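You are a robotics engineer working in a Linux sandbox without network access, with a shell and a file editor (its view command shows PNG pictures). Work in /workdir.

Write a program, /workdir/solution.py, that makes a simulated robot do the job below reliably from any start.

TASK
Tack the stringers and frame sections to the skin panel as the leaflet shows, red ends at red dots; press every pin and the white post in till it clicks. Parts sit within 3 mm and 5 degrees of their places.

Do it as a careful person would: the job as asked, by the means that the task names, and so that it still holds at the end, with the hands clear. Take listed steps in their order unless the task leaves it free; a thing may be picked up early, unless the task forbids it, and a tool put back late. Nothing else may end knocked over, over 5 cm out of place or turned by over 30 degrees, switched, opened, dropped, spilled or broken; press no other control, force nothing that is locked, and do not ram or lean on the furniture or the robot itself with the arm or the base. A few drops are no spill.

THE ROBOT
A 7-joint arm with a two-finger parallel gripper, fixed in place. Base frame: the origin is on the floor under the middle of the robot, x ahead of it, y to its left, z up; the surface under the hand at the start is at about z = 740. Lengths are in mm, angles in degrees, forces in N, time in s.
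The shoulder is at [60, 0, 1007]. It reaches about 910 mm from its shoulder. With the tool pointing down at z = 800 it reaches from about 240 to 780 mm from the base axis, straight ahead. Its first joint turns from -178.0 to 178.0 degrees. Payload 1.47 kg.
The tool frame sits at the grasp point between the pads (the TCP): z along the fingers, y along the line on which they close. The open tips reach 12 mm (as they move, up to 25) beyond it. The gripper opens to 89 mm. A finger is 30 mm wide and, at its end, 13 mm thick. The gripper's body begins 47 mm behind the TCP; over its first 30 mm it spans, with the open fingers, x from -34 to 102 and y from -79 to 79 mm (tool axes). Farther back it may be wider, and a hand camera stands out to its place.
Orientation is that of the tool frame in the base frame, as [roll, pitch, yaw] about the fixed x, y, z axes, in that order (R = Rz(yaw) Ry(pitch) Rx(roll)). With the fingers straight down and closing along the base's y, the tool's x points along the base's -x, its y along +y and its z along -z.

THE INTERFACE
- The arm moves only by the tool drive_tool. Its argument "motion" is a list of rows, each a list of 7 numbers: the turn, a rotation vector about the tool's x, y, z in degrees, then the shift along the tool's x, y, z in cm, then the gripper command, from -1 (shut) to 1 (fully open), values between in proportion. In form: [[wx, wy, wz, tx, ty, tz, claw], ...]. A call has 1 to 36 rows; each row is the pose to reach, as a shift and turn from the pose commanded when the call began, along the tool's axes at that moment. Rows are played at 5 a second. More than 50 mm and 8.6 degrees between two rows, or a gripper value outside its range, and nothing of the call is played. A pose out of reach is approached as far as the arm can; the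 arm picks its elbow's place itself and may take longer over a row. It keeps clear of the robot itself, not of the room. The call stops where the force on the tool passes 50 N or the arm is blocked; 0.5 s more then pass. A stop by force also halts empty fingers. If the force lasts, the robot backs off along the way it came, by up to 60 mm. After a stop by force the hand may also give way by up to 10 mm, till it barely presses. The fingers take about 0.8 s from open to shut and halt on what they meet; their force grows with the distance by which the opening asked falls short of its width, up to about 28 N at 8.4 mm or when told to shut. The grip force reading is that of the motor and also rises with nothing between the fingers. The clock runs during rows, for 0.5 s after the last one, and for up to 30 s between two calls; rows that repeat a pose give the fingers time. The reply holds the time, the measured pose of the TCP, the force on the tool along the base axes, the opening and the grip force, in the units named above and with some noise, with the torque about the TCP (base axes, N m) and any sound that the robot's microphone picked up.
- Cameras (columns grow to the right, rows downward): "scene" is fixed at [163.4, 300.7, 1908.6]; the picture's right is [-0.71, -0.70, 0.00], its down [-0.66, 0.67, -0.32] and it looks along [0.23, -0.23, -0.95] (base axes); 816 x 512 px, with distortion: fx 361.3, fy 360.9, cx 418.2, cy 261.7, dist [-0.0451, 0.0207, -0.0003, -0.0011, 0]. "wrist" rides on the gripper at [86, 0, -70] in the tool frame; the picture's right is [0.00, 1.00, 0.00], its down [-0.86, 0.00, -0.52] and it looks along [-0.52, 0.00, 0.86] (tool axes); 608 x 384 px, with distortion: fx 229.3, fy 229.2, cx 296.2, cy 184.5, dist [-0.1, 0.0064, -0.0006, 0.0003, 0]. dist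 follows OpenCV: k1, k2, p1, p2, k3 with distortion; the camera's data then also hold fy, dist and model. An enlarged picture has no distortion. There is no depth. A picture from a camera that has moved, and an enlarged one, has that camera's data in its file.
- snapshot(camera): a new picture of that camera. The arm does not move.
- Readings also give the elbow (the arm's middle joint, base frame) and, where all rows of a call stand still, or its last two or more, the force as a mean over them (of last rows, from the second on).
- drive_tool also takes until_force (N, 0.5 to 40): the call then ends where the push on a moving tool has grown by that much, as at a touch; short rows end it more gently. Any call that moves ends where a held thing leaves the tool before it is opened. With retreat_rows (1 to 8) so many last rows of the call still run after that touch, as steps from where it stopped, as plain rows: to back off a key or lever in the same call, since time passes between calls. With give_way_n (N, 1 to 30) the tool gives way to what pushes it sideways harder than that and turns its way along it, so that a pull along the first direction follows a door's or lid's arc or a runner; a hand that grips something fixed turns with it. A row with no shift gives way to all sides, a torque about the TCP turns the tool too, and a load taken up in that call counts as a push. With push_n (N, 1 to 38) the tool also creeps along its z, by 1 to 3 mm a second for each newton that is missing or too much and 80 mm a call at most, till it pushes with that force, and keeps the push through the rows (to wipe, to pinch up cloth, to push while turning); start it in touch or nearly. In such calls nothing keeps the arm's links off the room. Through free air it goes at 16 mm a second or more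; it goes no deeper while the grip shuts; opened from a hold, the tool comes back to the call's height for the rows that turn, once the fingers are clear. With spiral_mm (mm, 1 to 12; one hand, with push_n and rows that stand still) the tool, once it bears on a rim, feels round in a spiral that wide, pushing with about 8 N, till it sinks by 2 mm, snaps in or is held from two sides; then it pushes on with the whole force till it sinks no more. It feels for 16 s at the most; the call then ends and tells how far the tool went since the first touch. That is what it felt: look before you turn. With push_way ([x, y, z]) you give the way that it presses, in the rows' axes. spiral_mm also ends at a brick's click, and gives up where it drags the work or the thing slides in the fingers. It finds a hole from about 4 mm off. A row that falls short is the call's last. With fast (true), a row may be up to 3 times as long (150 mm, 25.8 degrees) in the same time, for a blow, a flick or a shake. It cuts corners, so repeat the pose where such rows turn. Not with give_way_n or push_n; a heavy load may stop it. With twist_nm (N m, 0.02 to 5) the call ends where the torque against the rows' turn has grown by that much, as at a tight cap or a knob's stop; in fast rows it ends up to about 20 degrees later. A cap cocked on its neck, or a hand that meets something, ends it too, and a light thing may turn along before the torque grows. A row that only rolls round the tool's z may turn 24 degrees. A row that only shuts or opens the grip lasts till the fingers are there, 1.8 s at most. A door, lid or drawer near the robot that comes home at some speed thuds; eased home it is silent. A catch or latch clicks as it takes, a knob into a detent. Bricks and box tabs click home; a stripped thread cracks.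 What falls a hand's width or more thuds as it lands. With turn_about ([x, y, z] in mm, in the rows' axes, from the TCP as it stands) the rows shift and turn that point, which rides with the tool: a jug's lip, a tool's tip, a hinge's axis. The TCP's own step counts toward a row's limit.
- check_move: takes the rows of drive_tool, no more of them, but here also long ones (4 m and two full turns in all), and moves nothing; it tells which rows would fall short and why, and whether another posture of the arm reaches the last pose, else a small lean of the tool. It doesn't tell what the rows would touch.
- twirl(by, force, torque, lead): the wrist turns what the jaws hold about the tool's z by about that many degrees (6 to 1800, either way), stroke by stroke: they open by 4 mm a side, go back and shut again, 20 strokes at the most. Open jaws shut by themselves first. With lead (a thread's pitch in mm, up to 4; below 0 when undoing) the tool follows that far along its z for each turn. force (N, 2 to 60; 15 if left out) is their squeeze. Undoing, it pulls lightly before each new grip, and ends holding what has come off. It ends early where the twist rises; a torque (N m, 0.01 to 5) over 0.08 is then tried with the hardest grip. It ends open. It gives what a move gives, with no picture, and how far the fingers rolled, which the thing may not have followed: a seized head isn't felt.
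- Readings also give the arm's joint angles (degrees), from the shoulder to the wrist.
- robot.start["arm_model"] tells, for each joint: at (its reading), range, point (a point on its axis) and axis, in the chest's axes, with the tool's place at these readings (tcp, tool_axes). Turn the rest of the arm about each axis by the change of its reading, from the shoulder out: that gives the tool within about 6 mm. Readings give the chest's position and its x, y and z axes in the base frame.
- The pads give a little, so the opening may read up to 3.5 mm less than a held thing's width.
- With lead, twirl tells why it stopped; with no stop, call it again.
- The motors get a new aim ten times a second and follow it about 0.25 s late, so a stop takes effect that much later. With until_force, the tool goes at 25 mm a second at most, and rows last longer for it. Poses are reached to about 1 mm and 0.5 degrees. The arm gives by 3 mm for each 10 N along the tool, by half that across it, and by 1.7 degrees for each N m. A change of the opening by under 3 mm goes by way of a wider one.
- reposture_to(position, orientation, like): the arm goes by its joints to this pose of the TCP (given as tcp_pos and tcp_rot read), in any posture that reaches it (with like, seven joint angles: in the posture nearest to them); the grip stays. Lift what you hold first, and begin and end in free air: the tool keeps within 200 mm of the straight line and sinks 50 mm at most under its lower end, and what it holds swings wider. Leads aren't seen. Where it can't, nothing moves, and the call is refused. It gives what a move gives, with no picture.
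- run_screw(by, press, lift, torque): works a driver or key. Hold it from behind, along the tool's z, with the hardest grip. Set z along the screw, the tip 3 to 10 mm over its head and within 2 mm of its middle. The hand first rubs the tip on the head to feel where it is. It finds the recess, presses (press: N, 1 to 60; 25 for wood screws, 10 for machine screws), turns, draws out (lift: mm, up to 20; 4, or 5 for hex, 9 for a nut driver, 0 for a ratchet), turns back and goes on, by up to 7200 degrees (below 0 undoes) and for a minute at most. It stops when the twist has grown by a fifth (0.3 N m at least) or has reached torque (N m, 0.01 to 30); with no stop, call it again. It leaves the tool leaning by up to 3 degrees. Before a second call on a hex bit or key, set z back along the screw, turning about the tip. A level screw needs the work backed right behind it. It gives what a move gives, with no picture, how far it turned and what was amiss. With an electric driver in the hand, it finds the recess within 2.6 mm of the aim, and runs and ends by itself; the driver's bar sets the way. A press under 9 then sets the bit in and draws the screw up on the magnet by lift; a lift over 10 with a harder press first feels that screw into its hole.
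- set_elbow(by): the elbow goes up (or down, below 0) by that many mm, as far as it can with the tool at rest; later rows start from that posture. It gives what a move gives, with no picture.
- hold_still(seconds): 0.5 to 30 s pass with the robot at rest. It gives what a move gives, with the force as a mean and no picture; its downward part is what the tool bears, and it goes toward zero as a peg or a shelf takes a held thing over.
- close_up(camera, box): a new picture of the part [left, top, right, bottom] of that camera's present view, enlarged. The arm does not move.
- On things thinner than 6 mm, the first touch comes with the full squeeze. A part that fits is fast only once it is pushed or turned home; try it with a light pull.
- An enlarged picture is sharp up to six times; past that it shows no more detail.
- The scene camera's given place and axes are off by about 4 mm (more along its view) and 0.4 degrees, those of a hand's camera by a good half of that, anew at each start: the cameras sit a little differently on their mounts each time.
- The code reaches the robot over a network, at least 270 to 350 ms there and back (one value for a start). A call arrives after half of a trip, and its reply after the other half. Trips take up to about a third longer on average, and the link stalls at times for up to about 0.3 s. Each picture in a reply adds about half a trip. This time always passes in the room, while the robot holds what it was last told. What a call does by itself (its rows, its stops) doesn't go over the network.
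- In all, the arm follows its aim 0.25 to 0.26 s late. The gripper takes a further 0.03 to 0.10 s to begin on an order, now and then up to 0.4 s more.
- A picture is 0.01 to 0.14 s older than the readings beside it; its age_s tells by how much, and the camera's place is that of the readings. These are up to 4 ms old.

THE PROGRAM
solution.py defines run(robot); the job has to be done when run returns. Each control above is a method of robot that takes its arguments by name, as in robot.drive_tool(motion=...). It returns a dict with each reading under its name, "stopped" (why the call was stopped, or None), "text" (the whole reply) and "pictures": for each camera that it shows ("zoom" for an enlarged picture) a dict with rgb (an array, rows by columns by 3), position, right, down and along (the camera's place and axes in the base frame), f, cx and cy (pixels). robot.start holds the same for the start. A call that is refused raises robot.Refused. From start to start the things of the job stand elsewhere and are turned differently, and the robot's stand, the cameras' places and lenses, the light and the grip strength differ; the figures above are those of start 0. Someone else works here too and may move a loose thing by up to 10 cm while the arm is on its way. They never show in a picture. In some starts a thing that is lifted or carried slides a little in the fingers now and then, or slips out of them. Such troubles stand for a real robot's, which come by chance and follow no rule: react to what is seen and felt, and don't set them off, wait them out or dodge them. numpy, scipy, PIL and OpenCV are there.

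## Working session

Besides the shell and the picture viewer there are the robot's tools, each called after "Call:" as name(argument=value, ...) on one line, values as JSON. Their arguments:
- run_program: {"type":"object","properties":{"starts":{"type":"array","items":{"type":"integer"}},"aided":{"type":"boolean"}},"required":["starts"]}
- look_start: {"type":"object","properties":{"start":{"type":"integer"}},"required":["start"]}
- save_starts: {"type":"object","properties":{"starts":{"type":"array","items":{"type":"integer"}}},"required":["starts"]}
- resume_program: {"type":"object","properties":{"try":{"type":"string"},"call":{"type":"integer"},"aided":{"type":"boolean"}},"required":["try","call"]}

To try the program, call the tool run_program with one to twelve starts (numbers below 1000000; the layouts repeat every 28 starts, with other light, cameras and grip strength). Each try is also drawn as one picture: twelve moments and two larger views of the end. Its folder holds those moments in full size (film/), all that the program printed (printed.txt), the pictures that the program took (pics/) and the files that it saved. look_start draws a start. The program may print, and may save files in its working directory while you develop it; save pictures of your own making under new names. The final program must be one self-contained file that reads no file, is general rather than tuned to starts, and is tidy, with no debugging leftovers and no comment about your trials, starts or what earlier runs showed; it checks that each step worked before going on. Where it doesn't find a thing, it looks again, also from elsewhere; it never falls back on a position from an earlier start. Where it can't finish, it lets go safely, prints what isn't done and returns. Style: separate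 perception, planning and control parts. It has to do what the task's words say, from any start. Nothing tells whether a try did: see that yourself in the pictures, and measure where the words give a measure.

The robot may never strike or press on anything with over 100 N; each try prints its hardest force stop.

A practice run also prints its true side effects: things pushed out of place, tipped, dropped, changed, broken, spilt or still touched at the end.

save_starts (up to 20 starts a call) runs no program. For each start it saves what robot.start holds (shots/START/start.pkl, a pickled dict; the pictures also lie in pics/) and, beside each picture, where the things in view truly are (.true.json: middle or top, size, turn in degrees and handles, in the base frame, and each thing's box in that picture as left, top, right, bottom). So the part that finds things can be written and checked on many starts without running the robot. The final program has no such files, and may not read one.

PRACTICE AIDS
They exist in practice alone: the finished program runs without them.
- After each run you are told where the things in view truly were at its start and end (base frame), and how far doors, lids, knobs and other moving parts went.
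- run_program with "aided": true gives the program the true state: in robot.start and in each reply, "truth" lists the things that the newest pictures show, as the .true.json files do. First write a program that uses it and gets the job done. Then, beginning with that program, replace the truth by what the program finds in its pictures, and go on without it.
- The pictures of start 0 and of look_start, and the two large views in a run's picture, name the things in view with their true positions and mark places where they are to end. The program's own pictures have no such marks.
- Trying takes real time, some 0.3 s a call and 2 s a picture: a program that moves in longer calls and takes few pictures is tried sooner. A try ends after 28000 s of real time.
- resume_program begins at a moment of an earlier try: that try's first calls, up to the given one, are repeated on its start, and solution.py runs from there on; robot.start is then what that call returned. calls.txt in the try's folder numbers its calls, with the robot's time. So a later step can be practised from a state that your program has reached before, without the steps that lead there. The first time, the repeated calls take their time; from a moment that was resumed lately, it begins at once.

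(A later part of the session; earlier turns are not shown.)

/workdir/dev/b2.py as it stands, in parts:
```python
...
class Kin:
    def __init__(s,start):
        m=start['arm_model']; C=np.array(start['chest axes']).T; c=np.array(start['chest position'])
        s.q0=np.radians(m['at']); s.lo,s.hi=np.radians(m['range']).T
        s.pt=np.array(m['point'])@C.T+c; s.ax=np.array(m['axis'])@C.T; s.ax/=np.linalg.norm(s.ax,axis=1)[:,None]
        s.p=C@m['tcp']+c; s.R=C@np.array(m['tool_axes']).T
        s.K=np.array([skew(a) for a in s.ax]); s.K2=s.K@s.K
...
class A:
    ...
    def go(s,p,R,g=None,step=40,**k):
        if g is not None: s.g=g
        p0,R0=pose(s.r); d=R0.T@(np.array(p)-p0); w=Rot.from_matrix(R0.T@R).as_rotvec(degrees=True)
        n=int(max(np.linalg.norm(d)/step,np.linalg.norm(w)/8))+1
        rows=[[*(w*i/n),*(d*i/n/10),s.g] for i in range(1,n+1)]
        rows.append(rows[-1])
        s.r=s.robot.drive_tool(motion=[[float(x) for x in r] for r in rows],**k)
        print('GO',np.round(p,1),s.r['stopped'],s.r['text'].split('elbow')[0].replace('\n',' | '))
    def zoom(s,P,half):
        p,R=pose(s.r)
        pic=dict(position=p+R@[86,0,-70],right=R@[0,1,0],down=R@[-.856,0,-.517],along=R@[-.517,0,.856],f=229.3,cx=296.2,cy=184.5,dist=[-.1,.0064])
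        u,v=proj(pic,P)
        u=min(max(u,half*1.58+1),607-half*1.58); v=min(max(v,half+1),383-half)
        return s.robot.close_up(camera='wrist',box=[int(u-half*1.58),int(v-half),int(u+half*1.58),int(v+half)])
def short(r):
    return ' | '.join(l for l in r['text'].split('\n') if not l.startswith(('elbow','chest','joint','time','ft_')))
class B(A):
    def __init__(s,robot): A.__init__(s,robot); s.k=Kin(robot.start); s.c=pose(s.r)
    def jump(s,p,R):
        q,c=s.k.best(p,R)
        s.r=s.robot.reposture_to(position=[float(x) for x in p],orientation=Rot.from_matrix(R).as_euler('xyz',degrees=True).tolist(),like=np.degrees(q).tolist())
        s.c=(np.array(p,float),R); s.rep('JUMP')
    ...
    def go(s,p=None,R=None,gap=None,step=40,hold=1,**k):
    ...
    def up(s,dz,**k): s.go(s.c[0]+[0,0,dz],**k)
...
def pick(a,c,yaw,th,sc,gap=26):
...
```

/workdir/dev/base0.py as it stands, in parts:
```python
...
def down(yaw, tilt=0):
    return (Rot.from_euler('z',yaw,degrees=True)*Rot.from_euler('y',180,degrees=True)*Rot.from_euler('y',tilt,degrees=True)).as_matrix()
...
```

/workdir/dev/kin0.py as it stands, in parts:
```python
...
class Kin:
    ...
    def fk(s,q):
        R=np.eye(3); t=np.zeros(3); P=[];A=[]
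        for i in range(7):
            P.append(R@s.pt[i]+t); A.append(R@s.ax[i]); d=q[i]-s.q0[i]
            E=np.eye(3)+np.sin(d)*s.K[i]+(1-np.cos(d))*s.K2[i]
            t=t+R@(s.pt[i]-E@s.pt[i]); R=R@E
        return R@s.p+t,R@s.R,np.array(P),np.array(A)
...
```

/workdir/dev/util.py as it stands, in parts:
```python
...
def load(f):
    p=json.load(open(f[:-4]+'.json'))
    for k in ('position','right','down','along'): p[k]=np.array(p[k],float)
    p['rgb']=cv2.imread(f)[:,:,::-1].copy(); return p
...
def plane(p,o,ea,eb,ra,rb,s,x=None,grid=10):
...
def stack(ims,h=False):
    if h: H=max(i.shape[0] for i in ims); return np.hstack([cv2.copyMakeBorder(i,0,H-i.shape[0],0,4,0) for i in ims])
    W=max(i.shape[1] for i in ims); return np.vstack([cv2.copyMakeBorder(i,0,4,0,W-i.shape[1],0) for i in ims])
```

Call:
resume_program(try="009_start0", call=31, aided=true)

```text
start 0: the program crashed; ended at 46 s after 3 calls; force stops 0; side effects: none; picture: runs/010_start0/film.png
truly, at the start (base frame, mm): stringer middle [451.0, 167.0, 751.0], turned 0.0 degrees; frame section middle [476.0, -309.0, 760.0], turned -90.0 degrees; stringer middle [449.0, 230.0, 751.0], turned 1.0 degrees; frame section middle [476.0, -381.0, 760.0], turned -90.0 degrees; gold tack pin middle [277.0, 263.0, 746.0], turned 118.0 degrees; gold tack pin middle [353.0, 345.0, 746.0], turned 118.0 degrees; gold tack pin middle [303.0, 376.0, 746.0], turned 17.0 degrees; gold tack pin middle [393.0, 411.0, 746.0], turned 22.0 degrees; gold tack pin middle [574.0, 378.0, 746.0], turned -160.0 degrees; gold tack pin middle [262.0, 351.0, 746.0], turned -132.0 degrees; black tack pin middle [375.0, -495.0, 746.0], turned 63.0 degrees; black tack pin middle [281.0, -264.0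, 746.0], turned -137.0 degrees; black tack pin middle [692.0, -465.0, 746.0], turned 128.0 degrees; black tack pin middle [666.0, -324.0, 746.0], turned 35.0 degrees; black tack pin middle [666.0, -530.0, 746.0], turned 47.0 degrees; black tack pin middle [408.0, -593.0, 746.0], turned 164.0 degrees
truly, at the end (base frame, mm): stringer middle [495.0, -73.0, 773.0], turned -90.0 degrees; stringer middle [449.0, 230.0, 751.0], turned 1.0 degrees; gold tack pin middle [277.0, 263.0, 746.0], turned 118.0 degrees; gold tack pin middle [353.0, 345.0, 746.0], turned 118.0 degrees; gold tack pin middle [303.0, 376.0, 746.0], turned 17.0 degrees; gold tack pin middle [393.0, 411.0, 746.0], turned 22.0 degrees; gold tack pin middle [574.0, 378.0, 746.0], turned -160.0 degrees; gold tack pin middle [262.0, 351.0, 746.0], turned -132.0 degrees; black tack pin middle [375.0, -495.0, 746.0], turned 63.0 degrees; black tack pin middle [281.0, -264.0, 746.0], turned -137.0 degrees; black tack pin middle [692.0, -465.0, 746.0], turned 128.0 degrees; black tack pin middle [666.0, -530.0, 746.0], turned 47.0 degrees; black tack pin middle [408.0, -593.0, 746.0], turned 164.0 degrees; white cable post middle [635.0, -265.0, 749.0], turned 164.0 degrees; skin panel leaflet middle [789.0, -59.0, 873.0], turned -90.0 degrees
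GO [503.3 -73.2 904.1] err [-0.3 -0.2  0.3] [-0.   0.   0.1] tcp_pos: [503.0, -73.4, 904.4] | tcp_rot: [179.9, -0.1, -89.9] | contact_force: [-0.6, -0.8, 0.4] | finger_gap: 30.8 | finger_force: 0.0
GO [503.3 -73.2 904.1] err [-0.2 -0.2  0.1] [0. 0. 0.] tcp_pos: [503.1, -73.4, 904.2] | tcp_rot: [179.9, -0.1, -90.0] | contact_force: [0.2, -0.2, -0.3] | mean force: [0.1, -0.12, 0.02] | finger_gap: 26.0 | finger_force: 0.1
Traceback (most recent call last):
  File "solution.py", line 104, in run
    tip,ax=pick(a,[574.4,378.2,746.2],-160,58,-8)
           ~~~~^^^^^^^^^^^^^^^^^^^^^^^^^^^^^^^^^^
  File "solution.py", line 91, in pick
    a.jump(p+[0,0,70],R)
    ~~~~~~^^^^^^^^^^^^^^
  File "solution.py", line 68, in jump
    s.r=s.robot.reposture_to(position=[float(x) for x in p],orientation=Rot.from_matrix(R).as_euler('xyz',degrees=True).tolist(),like=np.degrees(q).tolist())
        ~~~~~~~~~~~~~~~~~~~~^^^^^^^^^^^^^^^^^^^^^^^^^^^^^^^^^^^^^^^^^^^^^^^^^^^^^^^^^^^^^^^^^^^^^^^^^^^^^^^^^^^^^^^^^^^^^^^^^^^^^^^^^^^^^^^^^^^^^^^^^^^^^^^^^
Refused: it found no way there; nothing moved
```

```bash
cd /workdir; d=$(ls -d runs/* | tail -1); cat $d/printed.txt | sed 's/tcp_pos.*contact_force/F/; s/the commanded pose.*//' | cut -c1-220; python3 dev/sheet.py last 4 0.7 1-200
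```

```text
GO [503.3 -73.2 904.1] err [-0.3 -0.2  0.3] [-0.   0.   0.1] F: [-0.6, -0.8, 0.4] | finger_gap: 30.8 | finger_force: 0.0
GO [503.3 -73.2 904.1] err [-0.2 -0.2  0.1] [0. 0. 0.] F: [0.2, -0.2, -0.3] | mean force: [0.1, -0.12, 0.02] | finger_gap: 26.0 | finger_force: 0.1
Traceback (most recent call last):
  File "solution.py", line 104, in run
    tip,ax=pick(a,[574.4,378.2,746.2],-160,58,-8)
           ~~~~^^^^^^^^^^^^^^^^^^^^^^^^^^^^^^^^^^
  File "solution.py", line 91, in pick
    a.jump(p+[0,0,70],R)
    ~~~~~~^^^^^^^^^^^^^^
  File "solution.py", line 68, in jump
    s.r=s.robot.reposture_to(position=[float(x) for x in p],orientation=Rot.from_matrix(R).as_euler('xyz',degrees=True).tolist(),like=np.degrees(q).tolist())
        ~~~~~~~~~~~~~~~~~~~~^^^^^^^^^^^^^^^^^^^^^^^^^^^^^^^^^^^^^^^^^^^^^^^^^^^^^^^^^^^^^^^^^^^^^^^^^^^^^^^^^^^^^^^^^^^^^^^^^^^^^^^^^^^^^^^^^^^^^^^^^^^^^^^^^
Refused: it found no way there; nothing moved
```

View /workdir/pics/sheet.png

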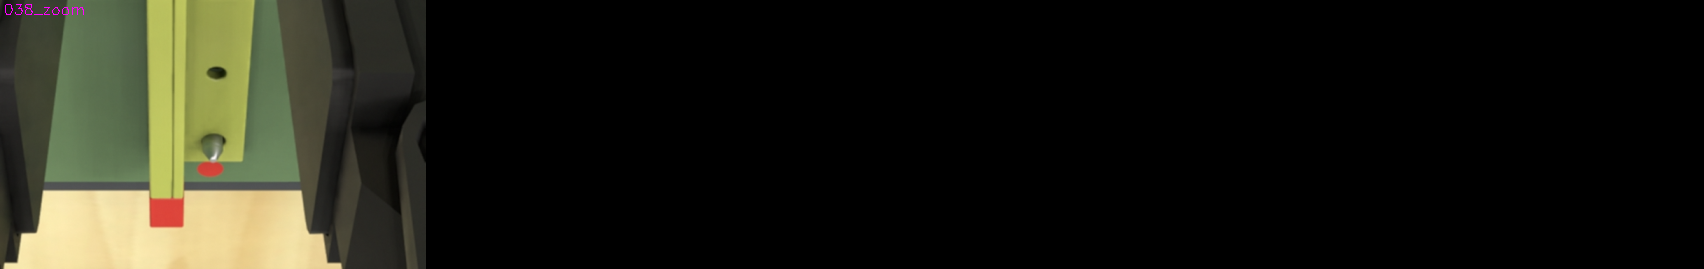

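Call:
save_starts(starts=[28,34,35,56])

```text
shots/28: start.pkl, pics/000_scene.true.json, pics/000_wrist.true.json
shots/34: start.pkl, pics/000_scene.true.json, pics/000_wrist.true.json
shots/35: start.pkl, pics/000_scene.true.json, pics/000_wrist.true.json
shots/56: start.pkl, pics/000_scene.true.json, pics/000_wrist.true.json
```

```bash
cd /workdir; python3 - <<'E'
import json,pickle,sys,numpy as np,cv2
sys.path.insert(0,'dev')
from util import *
for i in (0,28,56,6,34,7,35):
    t=json.load(open(f'shots/{i}/pics/000_scene.true.json'))['things']
    s=pickle.load(open(f'shots/{i}/start.pkl','rb'))
    print(i,s['tcp_pos'],s['pictures']['scene']['position'],[(x['name'][:2],[int(c) for c in x['centre'][:2]],x['yaw']) for x in t[2:9]])
ims=[]
for i in list(range(14))+[28]:
    t=json.load(open(f'shots/{i}/pics/000_scene.true.json'))['things']; f=[x for x in t if x['name'].startswith('frame')][0]
    a=np.radians(f['yaw']+90); u=np.array([np.cos(a),np.sin(a),0]); v=np.array([-u[1],u[0],0]); o=np.array(f['centre'])-35*u+236*v; o[2]=740
    s=pickle.load(open(f'shots/{i}/start.pkl','rb'))
    ims.append(plane(s['pictures']['scene'],o,-v,-u,(-720,720),(-620,260),.42,None,200))
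cv2.imwrite('pics/a.png',stack([stack(ims[r:r+3],1) for r in range(0,15,3)]))
E
```

```text
0 [304.9, -340.1, 1061.1] [ 163.4  300.7 1908.6] [('st', [449, 230], 1.0), ('fr', [476, -381], -90.0), ('go', [277, 263], 118.0), ('go', [353, 345], 118.0), ('go', [303, 376], 17.0), ('go', [393, 411], 22.0), ('go', [574, 378], -160.0)]
28 [365.1, -348.6, 1022.8] [ 197.3  139.8 1956.4] [('st', [449, 230], 1.0), ('fr', [476, -381], -90.0), ('go', [277, 263], 118.0), ('go', [353, 345], 118.0), ('go', [303, 376], 17.0), ('go', [393, 411], 22.0), ('go', [574, 378], -160.0)]
56 [435.8, -309.0, 1027.7] [ 174.8  316.  1906.2] [('st', [449, 230], 1.0), ('fr', [476, -381], -90.0), ('go', [277, 263], 118.0), ('go', [353, 345], 118.0), ('go', [303, 376], 17.0), ('go', [393, 411], 22.0), ('go', [574, 378], -160.0)]
6 [432.2, 313.5, 1002.5] [ 272.     8.8 1955.6] [('st', [205, 533], 45.0), ('fr', [656, 117], -45.0), ('go', [46, 537], 172.0), ('go', [195, 772], 180.0), ('go', [278, 749], -143.0), ('go', [156, 597], -45.0), ('go', [15, 620], 58.0)]
34 [530.8, -7.0, 1008.9] [ 406.6  -49.4 1955.9] [('st', [205, 533], 45.0), ('fr', [656, 117], -45.0), ('go', [46, 537], 172.0), ('go', [195, 772], 180.0), ('go', [278, 749], -143.0), ('go', [156, 597], -45.0), ('go', [15, 620], 58.0)]
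7 [386.3, -292.7, 999.3] [ 149.8  280.8 1925.5] [('st', [474, 342], 0.0), ('fr', [511, -275], -90.0), ('go', [328, 155], -63.0), ('go', [366, 515], -88.0), ('go', [721, 354], -79.0), ('go', [308, 482], -127.0), ('go', [663, 414], 47.0)]
35 [347.7, 379.9, 1010.6] [ 241.7 -296.8 1898.6] [('st', [473, 342], 0.0), ('fr', [511, -275], -90.0), ('go', [328, 155], -63.0), ('go', [366, 515], -88.0), ('go', [720, 354], -79.0), ('go', [308, 482], -127.0), ('go', [662, 414], 47.0)]
```

View /workdir/pics/a.png

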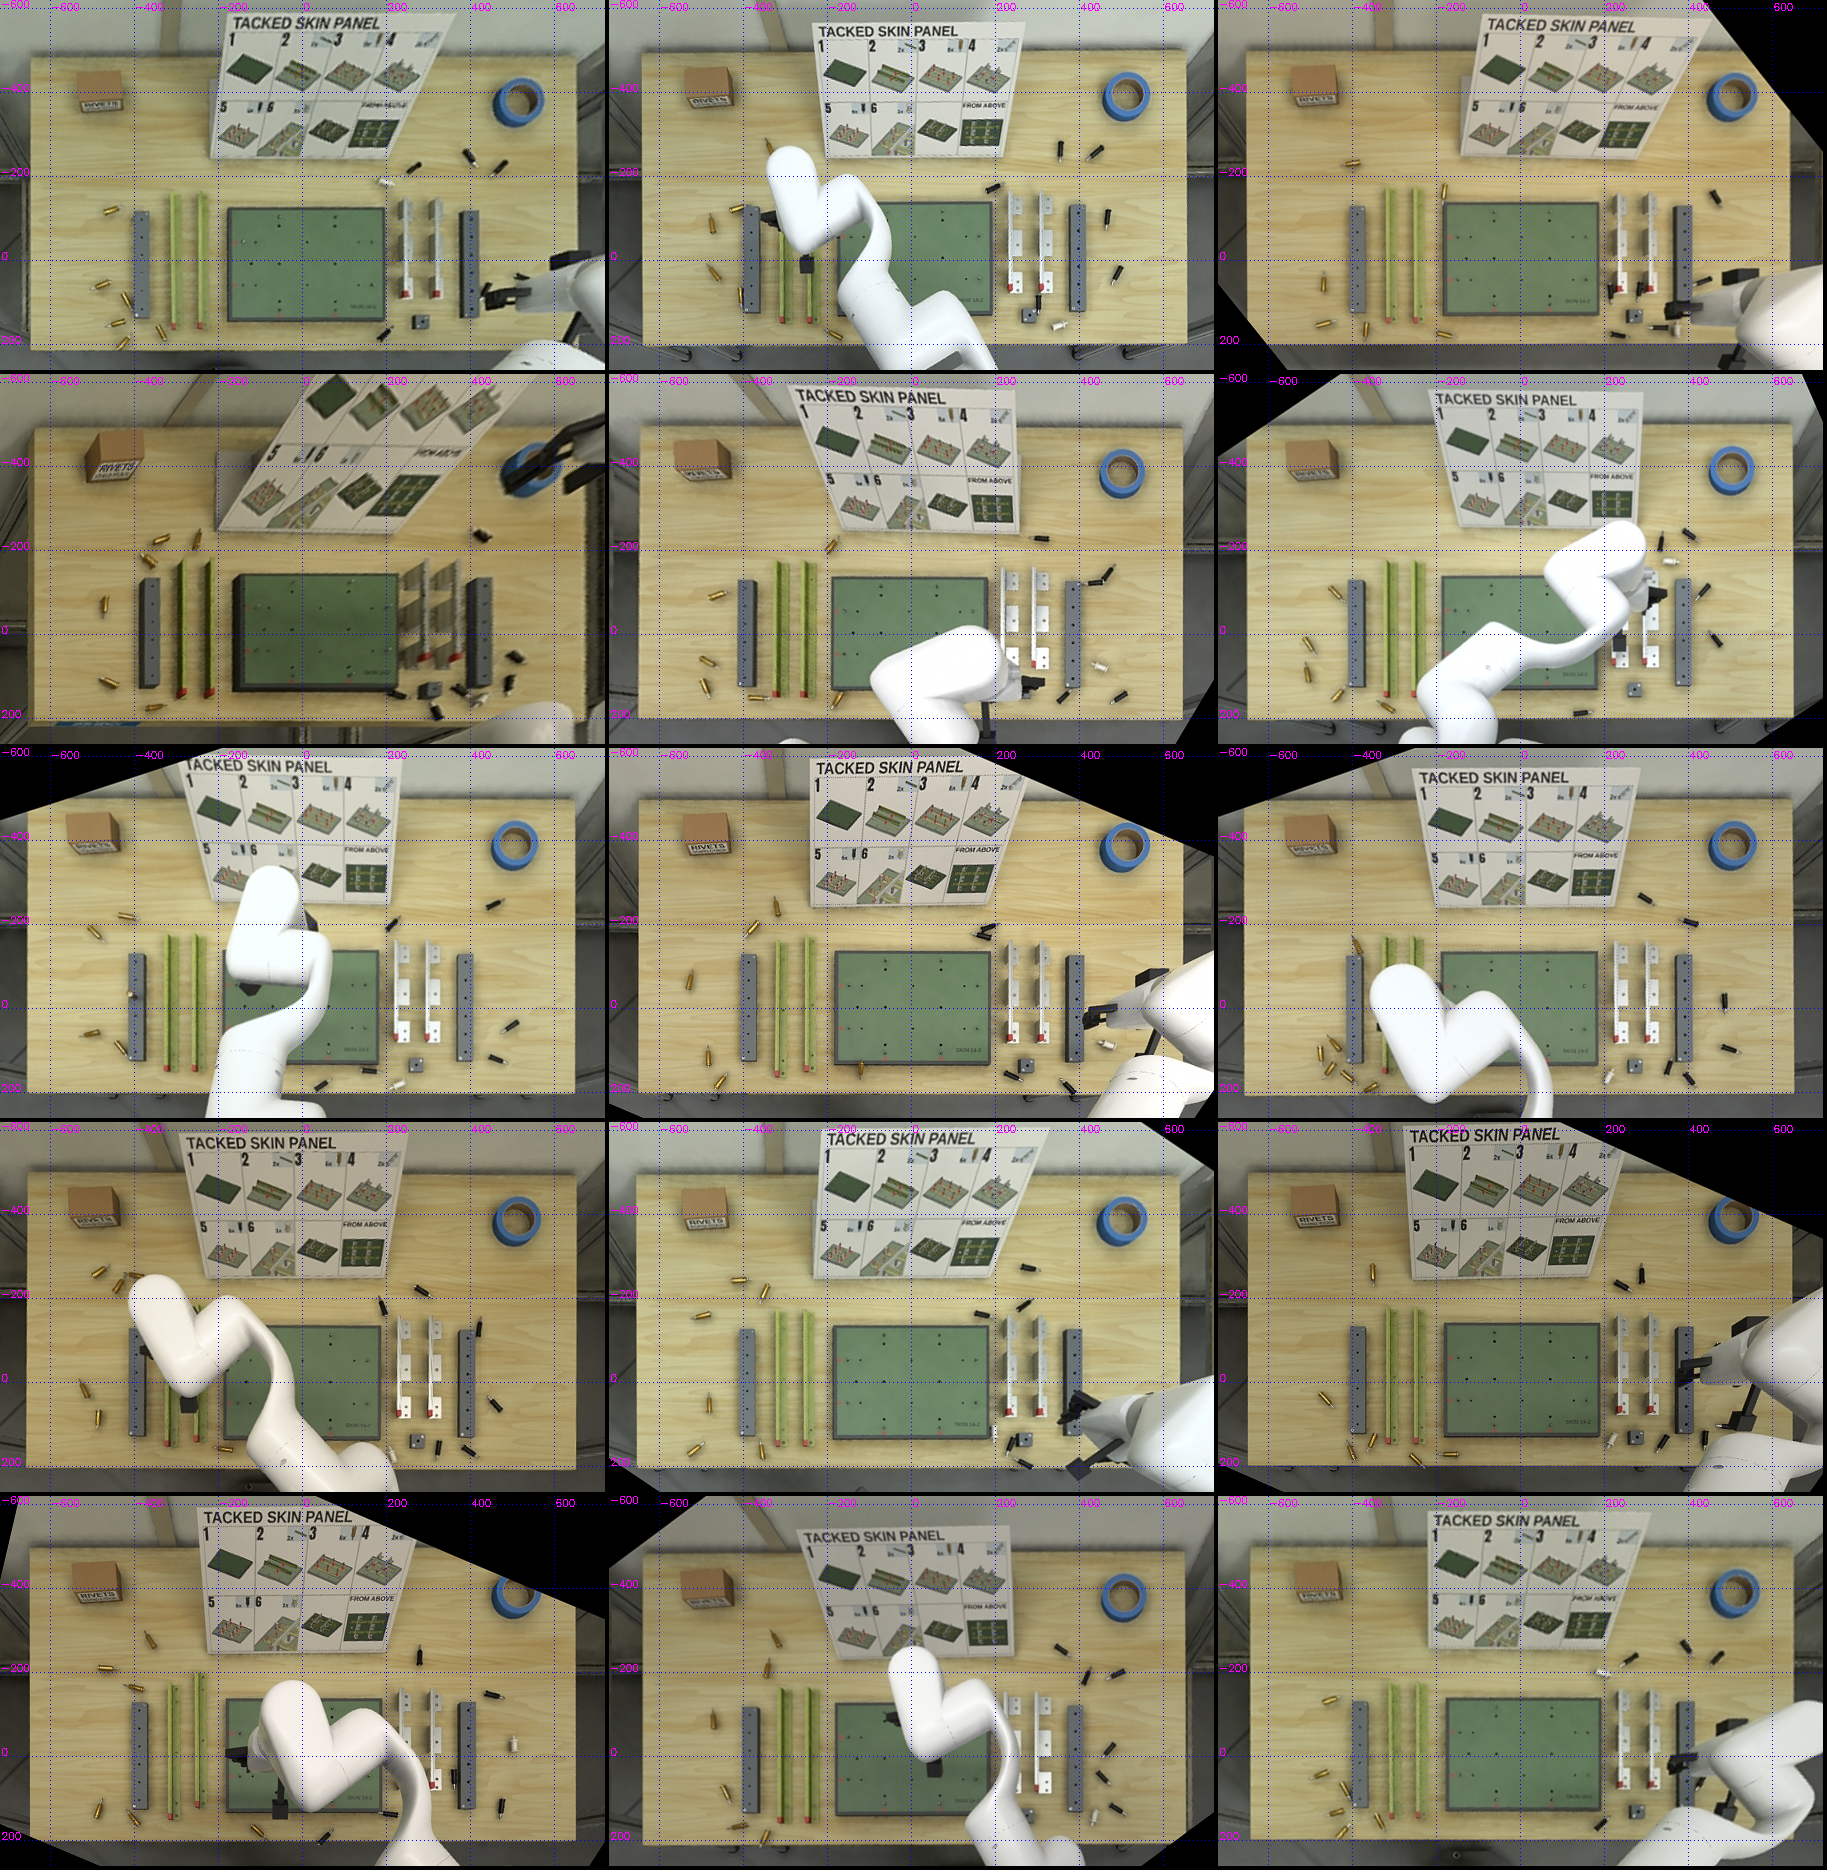

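```bash
cd /workdir; mkdir -p src
cat > dev/ik1.py <<'E'
import numpy as np
from scipy.spatial.transform import Rotation
def rot_y(a):
    a=np.asarray(a,float); c,s,o,l=np.cos(a),np.sin(a),np.zeros_like(a),np.ones_like(a)
    return np.stack([c,o,s,o,l,o,-s,o,c],-1).reshape(a.shape+(3,3))
def rot_z(a):
    a=np.asarray(a,float); c,s,o,l=np.cos(a),np.sin(a),np.zeros_like(a),np.ones_like(a)
    return np.stack([c,-s,o,s,c,o,o,o,l],-1).reshape(a.shape+(3,3))
def wrap(a): return (a+np.pi)%(2*np.pi)-np.pi
class Kinematics:
    def __init__(self,start):
        k=Kin(start); p,R,P,A=k.fk(np.zeros(7))
        self.lo,self.hi=k.lo,k.hi
        self.shoulder=P[0]; f=np.array([1,0,1.])
        self.upper=(P[3]-P[0])*f; self.fore=(P[5]-P[3])*f; self.hand=(p-P[5])*f; self.mount=R.round()
    def postures(self,p,R):
        q7=np.radians(np.arange(-172,172.1,2.)); R6=R@self.mount.T@rot_z(-q7)
        v=p-R6@self.hand-self.shoulder; d=np.linalg.norm(v,axis=1)
        E,F=self.upper,self.fore; lE,lF=np.linalg.norm(E),np.linalg.norm(F)
        c=(d*d-lE*lE-lF*lF)/(2*lE*lF); ok=abs(c)<1
        q7,R6,v,d,c=q7[ok],R6[ok],v[ok],d[ok],c[ok]
        q4=np.arctan2(E[0],E[2])-np.arctan2(F[0],F[2])+np.arccos(c)
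        w=E+rot_y(q4)@F; beta=q4-np.arctan2(w[:,0],w[:,2])
        e=v/d[:,None]; a6=R6[:,:,1]; m=np.cross(e,a6); lm=np.linalg.norm(m,axis=1)+1e-9; b1=m/lm[:,None]; b2=np.cross(e,b1)
        cp=-np.cos(beta)*(e*a6).sum(1)/(np.sin(beta)*lm+1e-12); ok=abs(cp)<=1; out=[]
        q7,R6,q4,beta,e,b1,b2,cp=[x[ok] for x in (q7,R6,q4,beta,e,b1,b2,cp)]
        for sg in (1,-1):
            n=cp[:,None]*b1+sg*np.sqrt(1-cp*cp)[:,None]*b2
            a5=np.cos(beta)[:,None]*e+np.sin(beta)[:,None]*np.cross(n,e)
            R4=np.stack([np.cross(n,a5),n,a5],-1); R3=R4@rot_y(-q4); M=R4.transpose(0,2,1)@R6
            q5=np.arctan2(-M[:,0,1],M[:,1,1]); q6=np.arctan2(-M[:,2,0],M[:,2,2])
            q1=np.arctan2(R3[:,1,2],R3[:,0,2]); q2=np.arccos(np.clip(R3[:,2,2],-1,1)); q3=np.arctan2(R3[:,2,1],-R3[:,2,0])
            out+=[np.c_[q1,q2,q3,q4,q5,q6,q7],np.c_[wrap(q1+np.pi),-q2,wrap(q3+np.pi),q4,q5,q6,q7]]
        q=np.vstack(out); mg=np.radians(3)
        return q[((q>self.lo+mg)&(q<self.hi-mg)).all(1)]
    def best(self,p,R):
        q=self.postures(np.array(p,float),R)
        if not len(q): return None,99
        c=abs(q[:,2])+.5*abs(q[:,4])+.2*abs(q[:,6])+3*np.maximum(0,abs(q[:,6])-2.7)+2*np.maximum(0,-q[:,5]-.5)
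        return q[c.argmin()],c.min()
E
cat dev/kin0.py dev/ik1.py > dev/k2.py; python3 - <<'E'
import sys,pickle,json,time
sys.path.insert(0,'/workdir/dev')
from k2 import *
from base0 import down
np.set_printoptions(suppress=True,linewidth=150)
for i in range(14):
    s=pickle.load(open(f'/workdir/shots/{i}/start.pkl','rb')); K=Kinematics(s); k=Kin(s)
    t=json.load(open(f'/workdir/shots/{i}/pics/000_scene.true.json'))['things']; o=''
    for x in t[4:]:
        c=np.array(x['centre']); r=''
        for th in (58,45):
            R=down(x['yaw']+270,th); p=c-R@[-15,0,25]-[0,0,5]; q,cost=K.best(p,R); r+='-' if q is None else 'A'
            if q is not None: assert np.linalg.norm(k.fk(q)[0]-p)<.5
            if i==0 and th==58: print(x['name'],c,x['yaw'],None if q is None else np.degrees(q).round())
        ok=[th for th in range(-30,70,10) for yw in (90,270) if K.best(c-down(x['yaw']+yw,th)@[0,0,25],down(x['yaw']+yw,th))[0] is not None]
        o+=r+'%02d '%len(ok)
    print(i,o)
t=time.time(); K.best(p,R); print(time.time()-t)
E
```

```text
gold tack pin [277. 263. 746.] 118.0 [  15.   49.   32.   99.   -5.   94. -156.]
gold tack pin [353. 345. 746.] 118.0 [  29.   69.   26.   55.   -5.  114. -156.]
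gold tack pin [303. 376. 746.] 17.0 [-41.  67.  65. 150.  -2.   0. -98.]
gold tack pin [393. 411. 746.] 22.0 [  28.   33.    4.  120.   81.   56. -148.]
gold tack pin [574. 378. 746.] -160.0 None
gold tack pin [262. 351. 746.] -132.0 [ 89.  36.  -5. 114. -42.  76. 154.]
black tack pin [ 375. -495.  746.] 63.0 None
black tack pin [ 281. -264.  746.] -137.0 [ 122.  106.   -6.  170. -172.   39.  -16.]
black tack pin [ 692. -465.  746.] 128.0 None
black tack pin [ 666. -324.  746.] 35.0 None
black tack pin [ 666. -530.  746.] 47.0 None
black tack pin [ 408. -593.  746.] 164.0 [ -1.  75. -61. 102.  -1.   9.  86.]
0 AA20 AA20 AA20 AA20 -A18 AA20 --17 AA20 --00 --11 --07 AA13 
1 --13 AA20 AA13 AA11 -A19 AA07 --13 --07 AA20 --17 --09 AA17 
2 --00 AA20 AA20 AA20 AA15 --11 --00 -A19 --17 AA20 AA18 --11 
3 AA11 AA15 AA07 AA20 --11 AA11 AA20 AA20 AA20 AA20 AA20 AA15 
4 AA20 AA19 AA20 AA20 AA17 -A18 AA20 --11 AA18 --11 --15 AA09 
5 AA20 AA20 AA18 AA13 --09 --11 AA20 AA20 --15 --13 --15 AA13 
6 --17 --07 --05 AA15 AA17 AA20 A-02 AA17 AA20 --13 AA11 AA20 
7 AA19 AA18 AA09 AA20 --08 AA09 --15 AA20 AA20 AA18 AA17 AA20 
8 AA20 AA20 AA19 AA13 AA20 AA20 --00 --00 AA20 AA13 AA18 --09 
9 AA20 AA18 -A10 AA13 AA20 AA13 --00 AA18 AA20 AA15 AA07 --17 
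10 AA20 --09 AA15 AA20 --00 --00 AA15 AA20 AA09 AA20 --00 AA18 
11 AA20 AA19 AA20 --15 AA20 --07 -A18 --17 AA20 AA20 AA11 --15 
12 --00 AA18 AA17 AA20 AA03 AA07 AA20 AA11 AA20 AA20 AA11 AA19 
13 --17 AA20 AA18 AA07 AA09 AA09 AA20 --11 --15 AA20 --17 AA13 
0.0013854503631591797
```

```bash
cd /workdir; python3 - <<'E'
s=open('dev/b2.py').read()
s=s.replace("def short(r):",open('dev/ik1.py').read()+"def short(r):").replace("s.k=Kin(robot.start); s.c","s.k=Kinematics(dict(MODEL)); s.c")
import pickle
st=pickle.load(open('shots/0/start.pkl','rb'))
s=s.replace("def short(r):","MODEL="+repr({k:st[k] for k in ('arm_model','chest axes','chest position')})+"\ndef short(r):")
s=s.replace("""    return ' | '.join(l for l in r['text'].split('\\n') if not l.startswith(('elbow','chest','joint','time','ft_')))""","""    return ' | '.join(l for l in r['text'].split('\\n') if not l.startswith(('elbow','chest','joint','time','ft_','tcp_'))).replace('contact_force','F').replace('finger_','').replace("; the commanded pose now lies on the row's line, as far along as the tool got",'')""")
open('dev/b2.py','w').write(s)
E
cat dev/b2.py > solution.py; cat >> solution.py <<'E'
def run(robot):
    a=B(robot); a.g=-.3
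    a.up(50)
    tip,ax=pick(a,[262,351,746.2],-132,58,-8)
    t=-np.degrees(np.arctan2(ax[0],ax[2])); R=down(-30,t); print(t,R@ax)
    H=np.array([490.65,-73.17+120,765])
    a.jump(H+[0,0,100]-R@tip,R)
    a.go(H+[0,0,5]-R@tip,step=20)
    a.zoom(H+[0,0,15],55)
    for i in range(12):
        a.go(H+[0,0,1-i*1.2]-R@tip,hold=2)
        if a.r['contact_force'][2]>8: break
    a.zoom(H+[0,0,15],55)
    a.go(gap=20,hold=3)
    a.zoom(H+[0,0,15],55)
    a.up(50,step=10)
    a.zoom(H+[0,0,15],55)
    R=down(90,0)
    a.go(gap=0)
    a.jump(H+[0,0,100],R)
    a.zoom(H+[0,0,15],55)
    a.go(H+[0,0,80],step=10)
    a.go(H+[0,0,55],step=1,until_force=2)
    for i in range(12):
        a.up(-1.2,hold=2)
        if a.r['contact_force'][2]>32: break
    a.up(40)
    a.zoom(H+[0,0,15],55)
E
```

```text
(no output)
```

Call:
resume_program(try="009_start0", call=31, aided=true)

```text
start 0: the program crashed; ended at 58 s after 10 calls; force stops 0; side effects: skin gold5 is still touched; picture: runs/012_start0/film.png
truly, at the start (base frame, mm): stringer middle [451.0, 167.0, 751.0], turned 0.0 degrees; frame section middle [476.0, -309.0, 760.0], turned -90.0 degrees; stringer middle [449.0, 230.0, 751.0], turned 1.0 degrees; frame section middle [476.0, -381.0, 760.0], turned -90.0 degrees; gold tack pin middle [277.0, 263.0, 746.0], turned 118.0 degrees; gold tack pin middle [353.0, 345.0, 746.0], turned 118.0 degrees; gold tack pin middle [303.0, 376.0, 746.0], turned 17.0 degrees; gold tack pin middle [393.0, 411.0, 746.0], turned 22.0 degrees; gold tack pin middle [574.0, 378.0, 746.0], turned -160.0 degrees; gold tack pin middle [262.0, 351.0, 746.0], turned -132.0 degrees; black tack pin middle [375.0, -495.0, 746.0], turned 63.0 degrees; black tack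 pin middle [281.0, -264.0, 746.0], turned -137.0 degrees; black tack pin middle [692.0, -465.0, 746.0], turned 128.0 degrees; black tack pin middle [666.0, -324.0, 746.0], turned 35.0 degrees; black tack pin middle [666.0, -530.0, 746.0], turned 47.0 degrees; black tack pin middle [408.0, -593.0, 746.0], turned 164.0 degrees
truly, at the end (base frame, mm): stringer middle [495.0, -73.0, 773.0], turned -90.0 degrees; frame section middle [476.0, -309.0, 760.0], turned -90.0 degrees; stringer middle [449.0, 230.0, 751.0], turned 1.0 degrees; frame section middle [476.0, -381.0, 760.0], turned -90.0 degrees; gold tack pin middle [277.0, 263.0, 746.0], turned 118.0 degrees; gold tack pin middle [353.0, 345.0, 746.0], turned 118.0 degrees; gold tack pin middle [303.0, 376.0, 746.0], turned 17.0 degrees; gold tack pin middle [393.0, 411.0, 746.0], turned 22.0 degrees; gold tack pin middle [574.0, 378.0, 746.0], turned -160.0 degrees; gold tack pin middle [263.0, 350.0, 837.0], turned -132.0 degrees; black tack pin middle [375.0, -495.0, 746.0], turned 63.0 degrees; black tack pin middle [281.0, -264.0, 746.0], turned -137.0 degrees; black tack pin middle [692.0, -465.0, 746.0], turned 128.0 degrees; black tack pin middle [666.0, -324.0, 746.0], turned 35.0 degrees; black tack pin middle [666.0, -530.0, 746.0], turned 47.0 degrees; black tack pin middle [408.0, -593.0, 746.0], turned 164.0 degrees
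GO [503.1 -73.  904.1] err [-0.2  0.   0.6] [0. 0. 0.] F: [-1.1, 0.0, -0.4] | gap: 30.6 | force: 0.1
GO [503.1 -73.  904.1] err [0.  0.  0.5] [-0.   0.1 -0. ] F: [-0.7, -0.1, 0.1] | mean force: [-0.08, -0.11, -0.12] | gap: 26.1 | force: 0.1
JUMP [246.1 365.3 836.7] err [ 0.2  0.1 -0.1] [-0.04  0.04 -0.08] F: [0.1, -0.4, -0.1] | gap: 26.1 | force: 0.0
GO [246.1 365.3 781.7] err [-0.1  0.  -0.4] [-0.12  0.11 -0.15] F: [-0.2, 0.7, -0.3] | gap: 26.1 | force: 0.0
GO [246.1 365.3 766.7] err [-0.   0.4  0.6] [-0.05  0.18 -0.25] F: [0.2, 0.2, 0.6] | gap: 26.1 | force: 0.0
GO [246.1 365.3 766.7] err [-0.1  0.3  0.6] [-0.05  0.18 -0.15] F: [-0.2, 0.2, 1.3] | mean force: [0.07, 0.14, -0.12] | gap: 13.5 | force: 28.3
tip [ 6.06266579  0.         51.2535627 ] [0.49708957 0.         0.86769923]
GO [246.1 365.3 786.7] err [0.1 0.1 0.4] [-0.05  0.18 -0.15] F: [-0.6, 0.1, 0.2] | gap: 13.5 | force: 27.5
GO [246.1 365.3 856.7] err [-0.2 -0.2  0.8] [-0.11 -0.04  0.02] F: [-0.4, 0.2, -0.1] | gap: 13.5 | force: 27.6
-29.807633409094095 [ 4.03929470e-17  1.22277987e-17 -1.00000000e+00]
Traceback (most recent call last):
  File "solution.py", line 148, in run
    a.jump(H+[0,0,100]-R@tip,R)
    ~~~~~~^^^^^^^^^^^^^^^^^^^^^
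  File "solution.py", line 109, in jump
    s.r=s.robot.reposture_to(position=[float(x) for x in p],orientation=Rot.from_matrix(R).as_euler('xyz',degrees=True).tolist(),like=np.degrees(q).tolist())
        ~~~~~~~~~~~~~~~~~~~~^^^^^^^^^^^^^^^^^^^^^^^^^^^^^^^^^^^^^^^^^^^^^^^^^^^^^^^^^^^^^^^^^^^^^^^^^^^^^^^^^^^^^^^^^^^^^^^^^^^^^^^^^^^^^^^^^^^^^^^^^^^^^^^^^
Refused: it found no way there; nothing moved
```

```bash
cd /workdir; d=$(ls -d runs/* | tail -1); head -c 4500 $d/printed.txt | cut -c1-220; python3 dev/sheet.py last 4 0.7 1-200
```

```text
GO [503.1 -73.  904.1] err [-0.2  0.   0.6] [0. 0. 0.] F: [-1.1, 0.0, -0.4] | gap: 30.6 | force: 0.1
GO [503.1 -73.  904.1] err [0.  0.  0.5] [-0.   0.1 -0. ] F: [-0.7, -0.1, 0.1] | mean force: [-0.08, -0.11, -0.12] | gap: 26.1 | force: 0.1
JUMP [246.1 365.3 836.7] err [ 0.2  0.1 -0.1] [-0.04  0.04 -0.08] F: [0.1, -0.4, -0.1] | gap: 26.1 | force: 0.0
GO [246.1 365.3 781.7] err [-0.1  0.  -0.4] [-0.12  0.11 -0.15] F: [-0.2, 0.7, -0.3] | gap: 26.1 | force: 0.0
GO [246.1 365.3 766.7] err [-0.   0.4  0.6] [-0.05  0.18 -0.25] F: [0.2, 0.2, 0.6] | gap: 26.1 | force: 0.0
GO [246.1 365.3 766.7] err [-0.1  0.3  0.6] [-0.05  0.18 -0.15] F: [-0.2, 0.2, 1.3] | mean force: [0.07, 0.14, -0.12] | gap: 13.5 | force: 28.3
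tip [ 6.06266579  0.         51.2535627 ] [0.49708957 0.         0.86769923]
GO [246.1 365.3 786.7] err [0.1 0.1 0.4] [-0.05  0.18 -0.15] F: [-0.6, 0.1, 0.2] | gap: 13.5 | force: 27.5
GO [246.1 365.3 856.7] err [-0.2 -0.2  0.8] [-0.11 -0.04  0.02] F: [-0.4, 0.2, -0.1] | gap: 13.5 | force: 27.6
-29.807633409094095 [ 4.03929470e-17  1.22277987e-17 -1.00000000e+00]
Traceback (most recent call last):
  File "solution.py", line 148, in run
    a.jump(H+[0,0,100]-R@tip,R)
    ~~~~~~^^^^^^^^^^^^^^^^^^^^^
  File "solution.py", line 109, in jump
    s.r=s.robot.reposture_to(position=[float(x) for x in p],orientation=Rot.from_matrix(R).as_euler('xyz',degrees=True).tolist(),like=np.degrees(q).tolist())
        ~~~~~~~~~~~~~~~~~~~~^^^^^^^^^^^^^^^^^^^^^^^^^^^^^^^^^^^^^^^^^^^^^^^^^^^^^^^^^^^^^^^^^^^^^^^^^^^^^^^^^^^^^^^^^^^^^^^^^^^^^^^^^^^^^^^^^^^^^^^^^^^^^^^^^
Refused: it found no way there; nothing moved
```

View /workdir/pics/sheet.png

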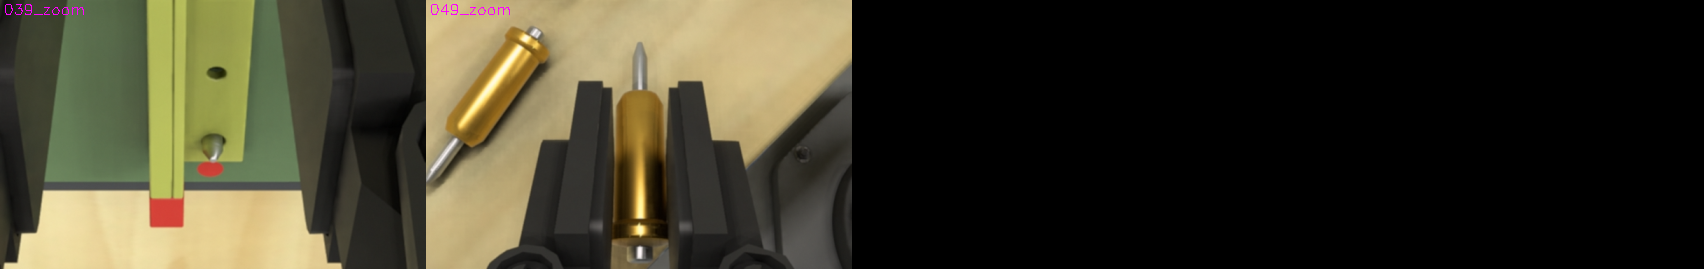

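```bash
cd /workdir; python3 - <<'E'
import sys; sys.path.insert(0,'dev')
from b2 import *
np.set_printoptions(suppress=True,linewidth=150)
K=Kinematics(MODEL); tip=np.array([6.06,0,51.25]); H=np.array([490.65,-73.17+120,765])
for yaw in (-90,-60,-45,-30,0,30,45,60,90):
    R=down(yaw,-29.8)
    for dz in (100,0):
        q,c=K.best(H+[0,0,dz]-R@tip,R); print(yaw,dz,None if q is None else np.degrees(q).round(),round(c,2))
E
cat dev/b2.py > solution.py; cat >> solution.py <<'E'
def run(robot):
    a=B(robot); a.g=-1
    tip=np.array([6.06,0,51.25]); t=-29.8; R=down(40,t)
    H=np.array([490.65,-73.17+120,765])
    a.jump([400,250,880],down(120,0))
    a.jump(H+[0,0,100]-R@tip,R); print(a.r['joint angles'])
    a.go(H+[0,0,5]-R@tip,step=20)
    a.zoom(H+[0,0,15],55)
    for i in range(12):
        a.go(H+[0,0,1-i*1.2]-R@tip,hold=2)
        if a.r['contact_force'][2]>8: break
    a.zoom(H+[0,0,15],55)
    a.go(gap=20,hold=3)
    a.zoom(H+[0,0,15],55)
    a.up(50,step=10)
    a.zoom(H+[0,0,15],55)
    R=down(90,0)
    a.go(gap=0)
    a.jump(H+[0,0,100],R)
    a.zoom(H+[0,0,15],55)
    a.go(H+[0,0,80],step=10)
    a.go(H+[0,0,55],step=1,until_force=2)
    for i in range(12):
        a.up(-1.2,hold=2)
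        if a.r['contact_force'][2]>32: break
    a.up(40)
    a.zoom(H+[0,0,15],55)
E
tail -3 runs/012_start0/calls.txt
```

```text
-90 100 [  9.   5.  14. 122. -31.  69. -52.] 0.69
-90 0 [ 17.  16.   4. 126. -36.  56. -44.] 0.54
-60 100 [ 12.  -7.   9. 138. -38.  50. -74.] 0.74
-60 0 [ 11.   7.   7. 140. -52.  39. -58.] 0.79
-45 100 [ 17. -12.   1. 145. -42.  41. -86.] 0.68
-45 0 [ 32.   3. -17. 146. -61.  28. -66.] 1.06
-30 100 [  13.  -17.   -0.  151.  -43.   30. -102.] 0.73
-30 0 [ 32.  17.  -0. 135. 115. -29. 120.] 1.43
0 100 [  13.  -21.   -9.  160.  -24.   12. -154.] 0.9
0 0 [ 17.   3.   1. 161.  37. -15. 160.] 1.18
30 100 [  3. -19.   1. 155.  39.  21. 120.] 0.77
30 0 [ -17.   11.   -1.  144.  -99.  -22. -124.] 1.31
45 100 [  2. -16.  -4. 150.  41.  31. 100.] 0.78
45 0 [ -20.   18.    0.  133. -118.  -30. -120.] 1.5
60 100 [ -3. -11.  -3. 144.  41.  42.  84.] 0.71
60 0 [  1.   4.  -5. 145.  60.  31.  64.] 0.83
90 100 [ 59.   1. -69. 128.  35.  62.  60.] 1.72
90 0 [ -4.  12.  -4. 132.  42.  49.  50.] 0.61
38 55.0 s drive_tool
39 55.3 s close_up
40 57.0 s drive_tool
```

```bash
cd /workdir; python3 - <<'E'
import sys; sys.path.insert(0,'dev')
from b2 import *
np.set_printoptions(suppress=True,linewidth=150)
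K=Kinematics(MODEL); k=Kin(MODEL)
q0=K.best([246.1,365.3,856.7],down(-132+270,58))[0]; print(np.degrees(q0).round())
q1=np.radians([13,-17,0,151,-43,30,-102])
p0,p1=k.fk(q0)[0],k.fk(q1)[0]
for t in np.linspace(0,1,9): p=k.fk(q0+(q1-q0)*t)[0]; print(p.round(),np.linalg.norm(p-p0-(p1-p0)*t).round())
E
sed -i 's/R=down(40,t)/R=down(60,t)/' solution.py
```

```text
[ 90.  25.  -4. 114. -41.  86. 148.]
[246. 365. 857.] 0.0
[296. 341. 858.] 26.0
[340. 310. 860.] 44.0
[378. 275. 865.] 55.0
[411. 236. 872.] 58.0
[437. 193. 880.] 54.0
[456. 148. 891.] 43.0
[469. 102. 902.] 25.0
[475.  55. 915.] 0.0
```

Call:
resume_program(try="012_start0", call=40, aided=true)

```text
start 0: the program ran to its end; ended at 117 s after 40 calls; force stops 0; side effects: none; picture: runs/013_start0/film.png
truly, at the start (base frame, mm): stringer middle [451.0, 167.0, 751.0], turned 0.0 degrees; frame section middle [476.0, -309.0, 760.0], turned -90.0 degrees; stringer middle [449.0, 230.0, 751.0], turned 1.0 degrees; frame section middle [476.0, -381.0, 760.0], turned -90.0 degrees; gold tack pin middle [277.0, 263.0, 746.0], turned 118.0 degrees; gold tack pin middle [353.0, 345.0, 746.0], turned 118.0 degrees; gold tack pin middle [303.0, 376.0, 746.0], turned 17.0 degrees; gold tack pin middle [393.0, 411.0, 746.0], turned 22.0 degrees; gold tack pin middle [574.0, 378.0, 746.0], turned -160.0 degrees; gold tack pin middle [262.0, 351.0, 746.0], turned -132.0 degrees; black tack pin middle [375.0, -495.0, 746.0], turned 63.0 degrees; black tack pin middle [281.0, -264.0, 746.0], turned -137.0 degrees; black tack pin middle [692.0, -465.0, 746.0], turned 128.0 degrees; black tack pin middle [666.0, -324.0, 746.0], turned 35.0 degrees; black tack pin middle [666.0, -530.0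, 746.0], turned 47.0 degrees; black tack pin middle [408.0, -593.0, 746.0], turned 164.0 degrees
truly, at the end (base frame, mm): stringer middle [495.0, -73.0, 773.0], turned -90.0 degrees; frame section middle [476.0, -309.0, 760.0], turned -90.0 degrees; stringer middle [449.0, 230.0, 751.0], turned 1.0 degrees; frame section middle [476.0, -381.0, 760.0], turned -90.0 degrees; gold tack pin middle [277.0, 263.0, 746.0], turned 118.0 degrees; gold tack pin middle [353.0, 345.0, 746.0], turned 118.0 degrees; gold tack pin middle [303.0, 376.0, 746.0], turned 17.0 degrees; gold tack pin middle [393.0, 411.0, 746.0], turned 22.0 degrees; gold tack pin middle [574.0, 378.0, 746.0], turned -160.0 degrees; gold tack pin middle [491.0, 47.0, 775.0], turned 150.0 degrees; black tack pin middle [375.0, -495.0, 746.0], turned 63.0 degrees; black tack pin middle [692.0, -465.0, 746.0], turned 128.0 degrees; black tack pin middle [666.0, -324.0, 746.0], turned 35.0 degrees; black tack pin middle [666.0, -530.0, 746.0], turned 47.0 degrees; black tack pin middle [408.0, -593.0, 746.0], turned 164.0 degrees; white cable post middle [635.0, -265.0, 749.0], turned 164.0 degrees
6 -0.15  0.1 ] F: [-0.8, -0.2, -0.5] | mean force: [-0.68, 0.63, 0.54] | gap: 20.5 | force: 0.1
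GO [480.5  29.3 850.3] err [-0.2 -0.5  0.7] [-0.09  0.05  0.1 ] F: [1.2, -0.8, 0.3] | gap: 20.9 | force: 0.1
GO [480.5  29.3 850.3] err [-0.1 -0.4  0.5] [-0.04  0.13  0.15] F: [0.1, 0.1, 0.5] | mean force: [0.23, 0.01, -0.28] | gap: 0.1 | force: 22.5
JUMP [490.6  46.8 865. ] err [0.2 0.4 0. ] [0.2 0.  0.2] F: [0.2, 0.1, 0.1] | gap: 0.1 | force: 22.6
GO [490.6  46.8 845. ] err [-0.  -0.7 -0.4] [0.3 0.1 0.1] F: [0.5, 0.2, 0.2] | gap: 0.1 | force: 23.1
GO [490.6  46.8 820. ] err [ 0.1 -0.   9.8] [0.3 0.1 0.2] F: [0.0, 0.4, 0.1] | gap: 0.1 | force: 23.1 | stopped in row 17: the force on the tool changed by as much as was asked
GO [490.7  46.8 828.6] err [0.2 0.  1.2] [ 0.  -0.1 -0. ] F: [-0.3, 0.7, 2.7] | mean force: [-0.51, 0.18, 2.04] | gap: 0.1 | force: 22.8
GO [490.7  46.8 827.4] err [0.6 0.2 2.6] [ 0.  -0.1 -0. ] F: [0.9, 0.3, 4.0] | mean force: [-0.85, 0.04, 4.55] | gap: 0.1 | force: 23.1
GO [490.7  46.8 826.2] err [0.7 0.4 3.6] [ 0.  -0.1 -0.1] F: [-1.1, 0.2, 5.5] | mean force: [-1.03, 0.12, 6.16] | gap: 0.1 | force: 22.8
GO [490.7  46.8 825. ] err [0.8 0.4 4.4] [ 0.  -0.2 -0. ] F: [-1.5, 0.6, 7.6] | mean force: [-1.46, -0.34, 7.24] | gap: 0.1 | force: 22.6
GO [490.7  46.8 823.8] err [ 1.3 -0.1  5.1] [ 0.  -0.2 -0. ] F: [-1.2, 0.0, 8.5] | mean force: [-1.6, -0.22, 8.81] | gap: 0.1 | force: 22.9
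GO [490.7  46.8 822.6] err [1.5 0.  5.8] [ 0.  -0.2 -0. ] F: [-1.1, 0.2, 10.0] | mean force: [-1.7, -0.21, 10.48] | gap: 0.1 | force: 22.9
GO [490.7  46.8 821.4] err [1.1 0.1 4.3] [ 0.  -0.1 -0. ] F: [-1.5, 0.3, 8.3] | mean force: [-1.68, 0.36, 8.39] | gap: 0.1 | force: 22.8 | heard: snap
GO [490.7  46.8 820.2] err [0.2 0.5 4.6] [ 0.  -0.1 -0. ] F: [-0.5, -0.3, 8.0] | mean force: [-1.47, -0.08, 7.94] | gap: 0.1 | force: 23.5
GO [490.7  46.8 819. ] err [0.5 0.3 5.5] [ 0.1 -0.1 -0. ] F: [-2.5, 1.3, 9.1] | mean force: [-1.98, 0.58, 9.33] | gap: 0.1 | force: 22.1
GO [490.7  46.8 817.8] err [0.4 0.3 6.7] [ 0.  -0.2 -0. ] F: [-2.3, -0.5, 11.0] | mean force: [-2.58, -0.48, 11.8] | gap: 0.1 | force: 22.4
GO [490.7  46.8 816.6] err [0.5 0.3 7.9] [ 0.1 -0.1 -0. ] F: [-4.4, 0.7, 14.6] | mean force: [-4.82, 0.37, 14.15] | gap: 0.1 | force: 22.8
GO [490.7  46.8 815.4] err [1.2 0.3 9.1] [0. 0. 0.] F: [-8.0, 0.0, 18.8] | mean force: [-7.69, -0.5, 18.95] | gap: 0.1 | force: 22.8
GO [490.7  46.8 855.4] err [-0.2  0.1  0.8] [-0.4 -0.  -0. ] F: [-0.4, -0.9, 0.3] | gap: 0.1 | force: 22.6
```

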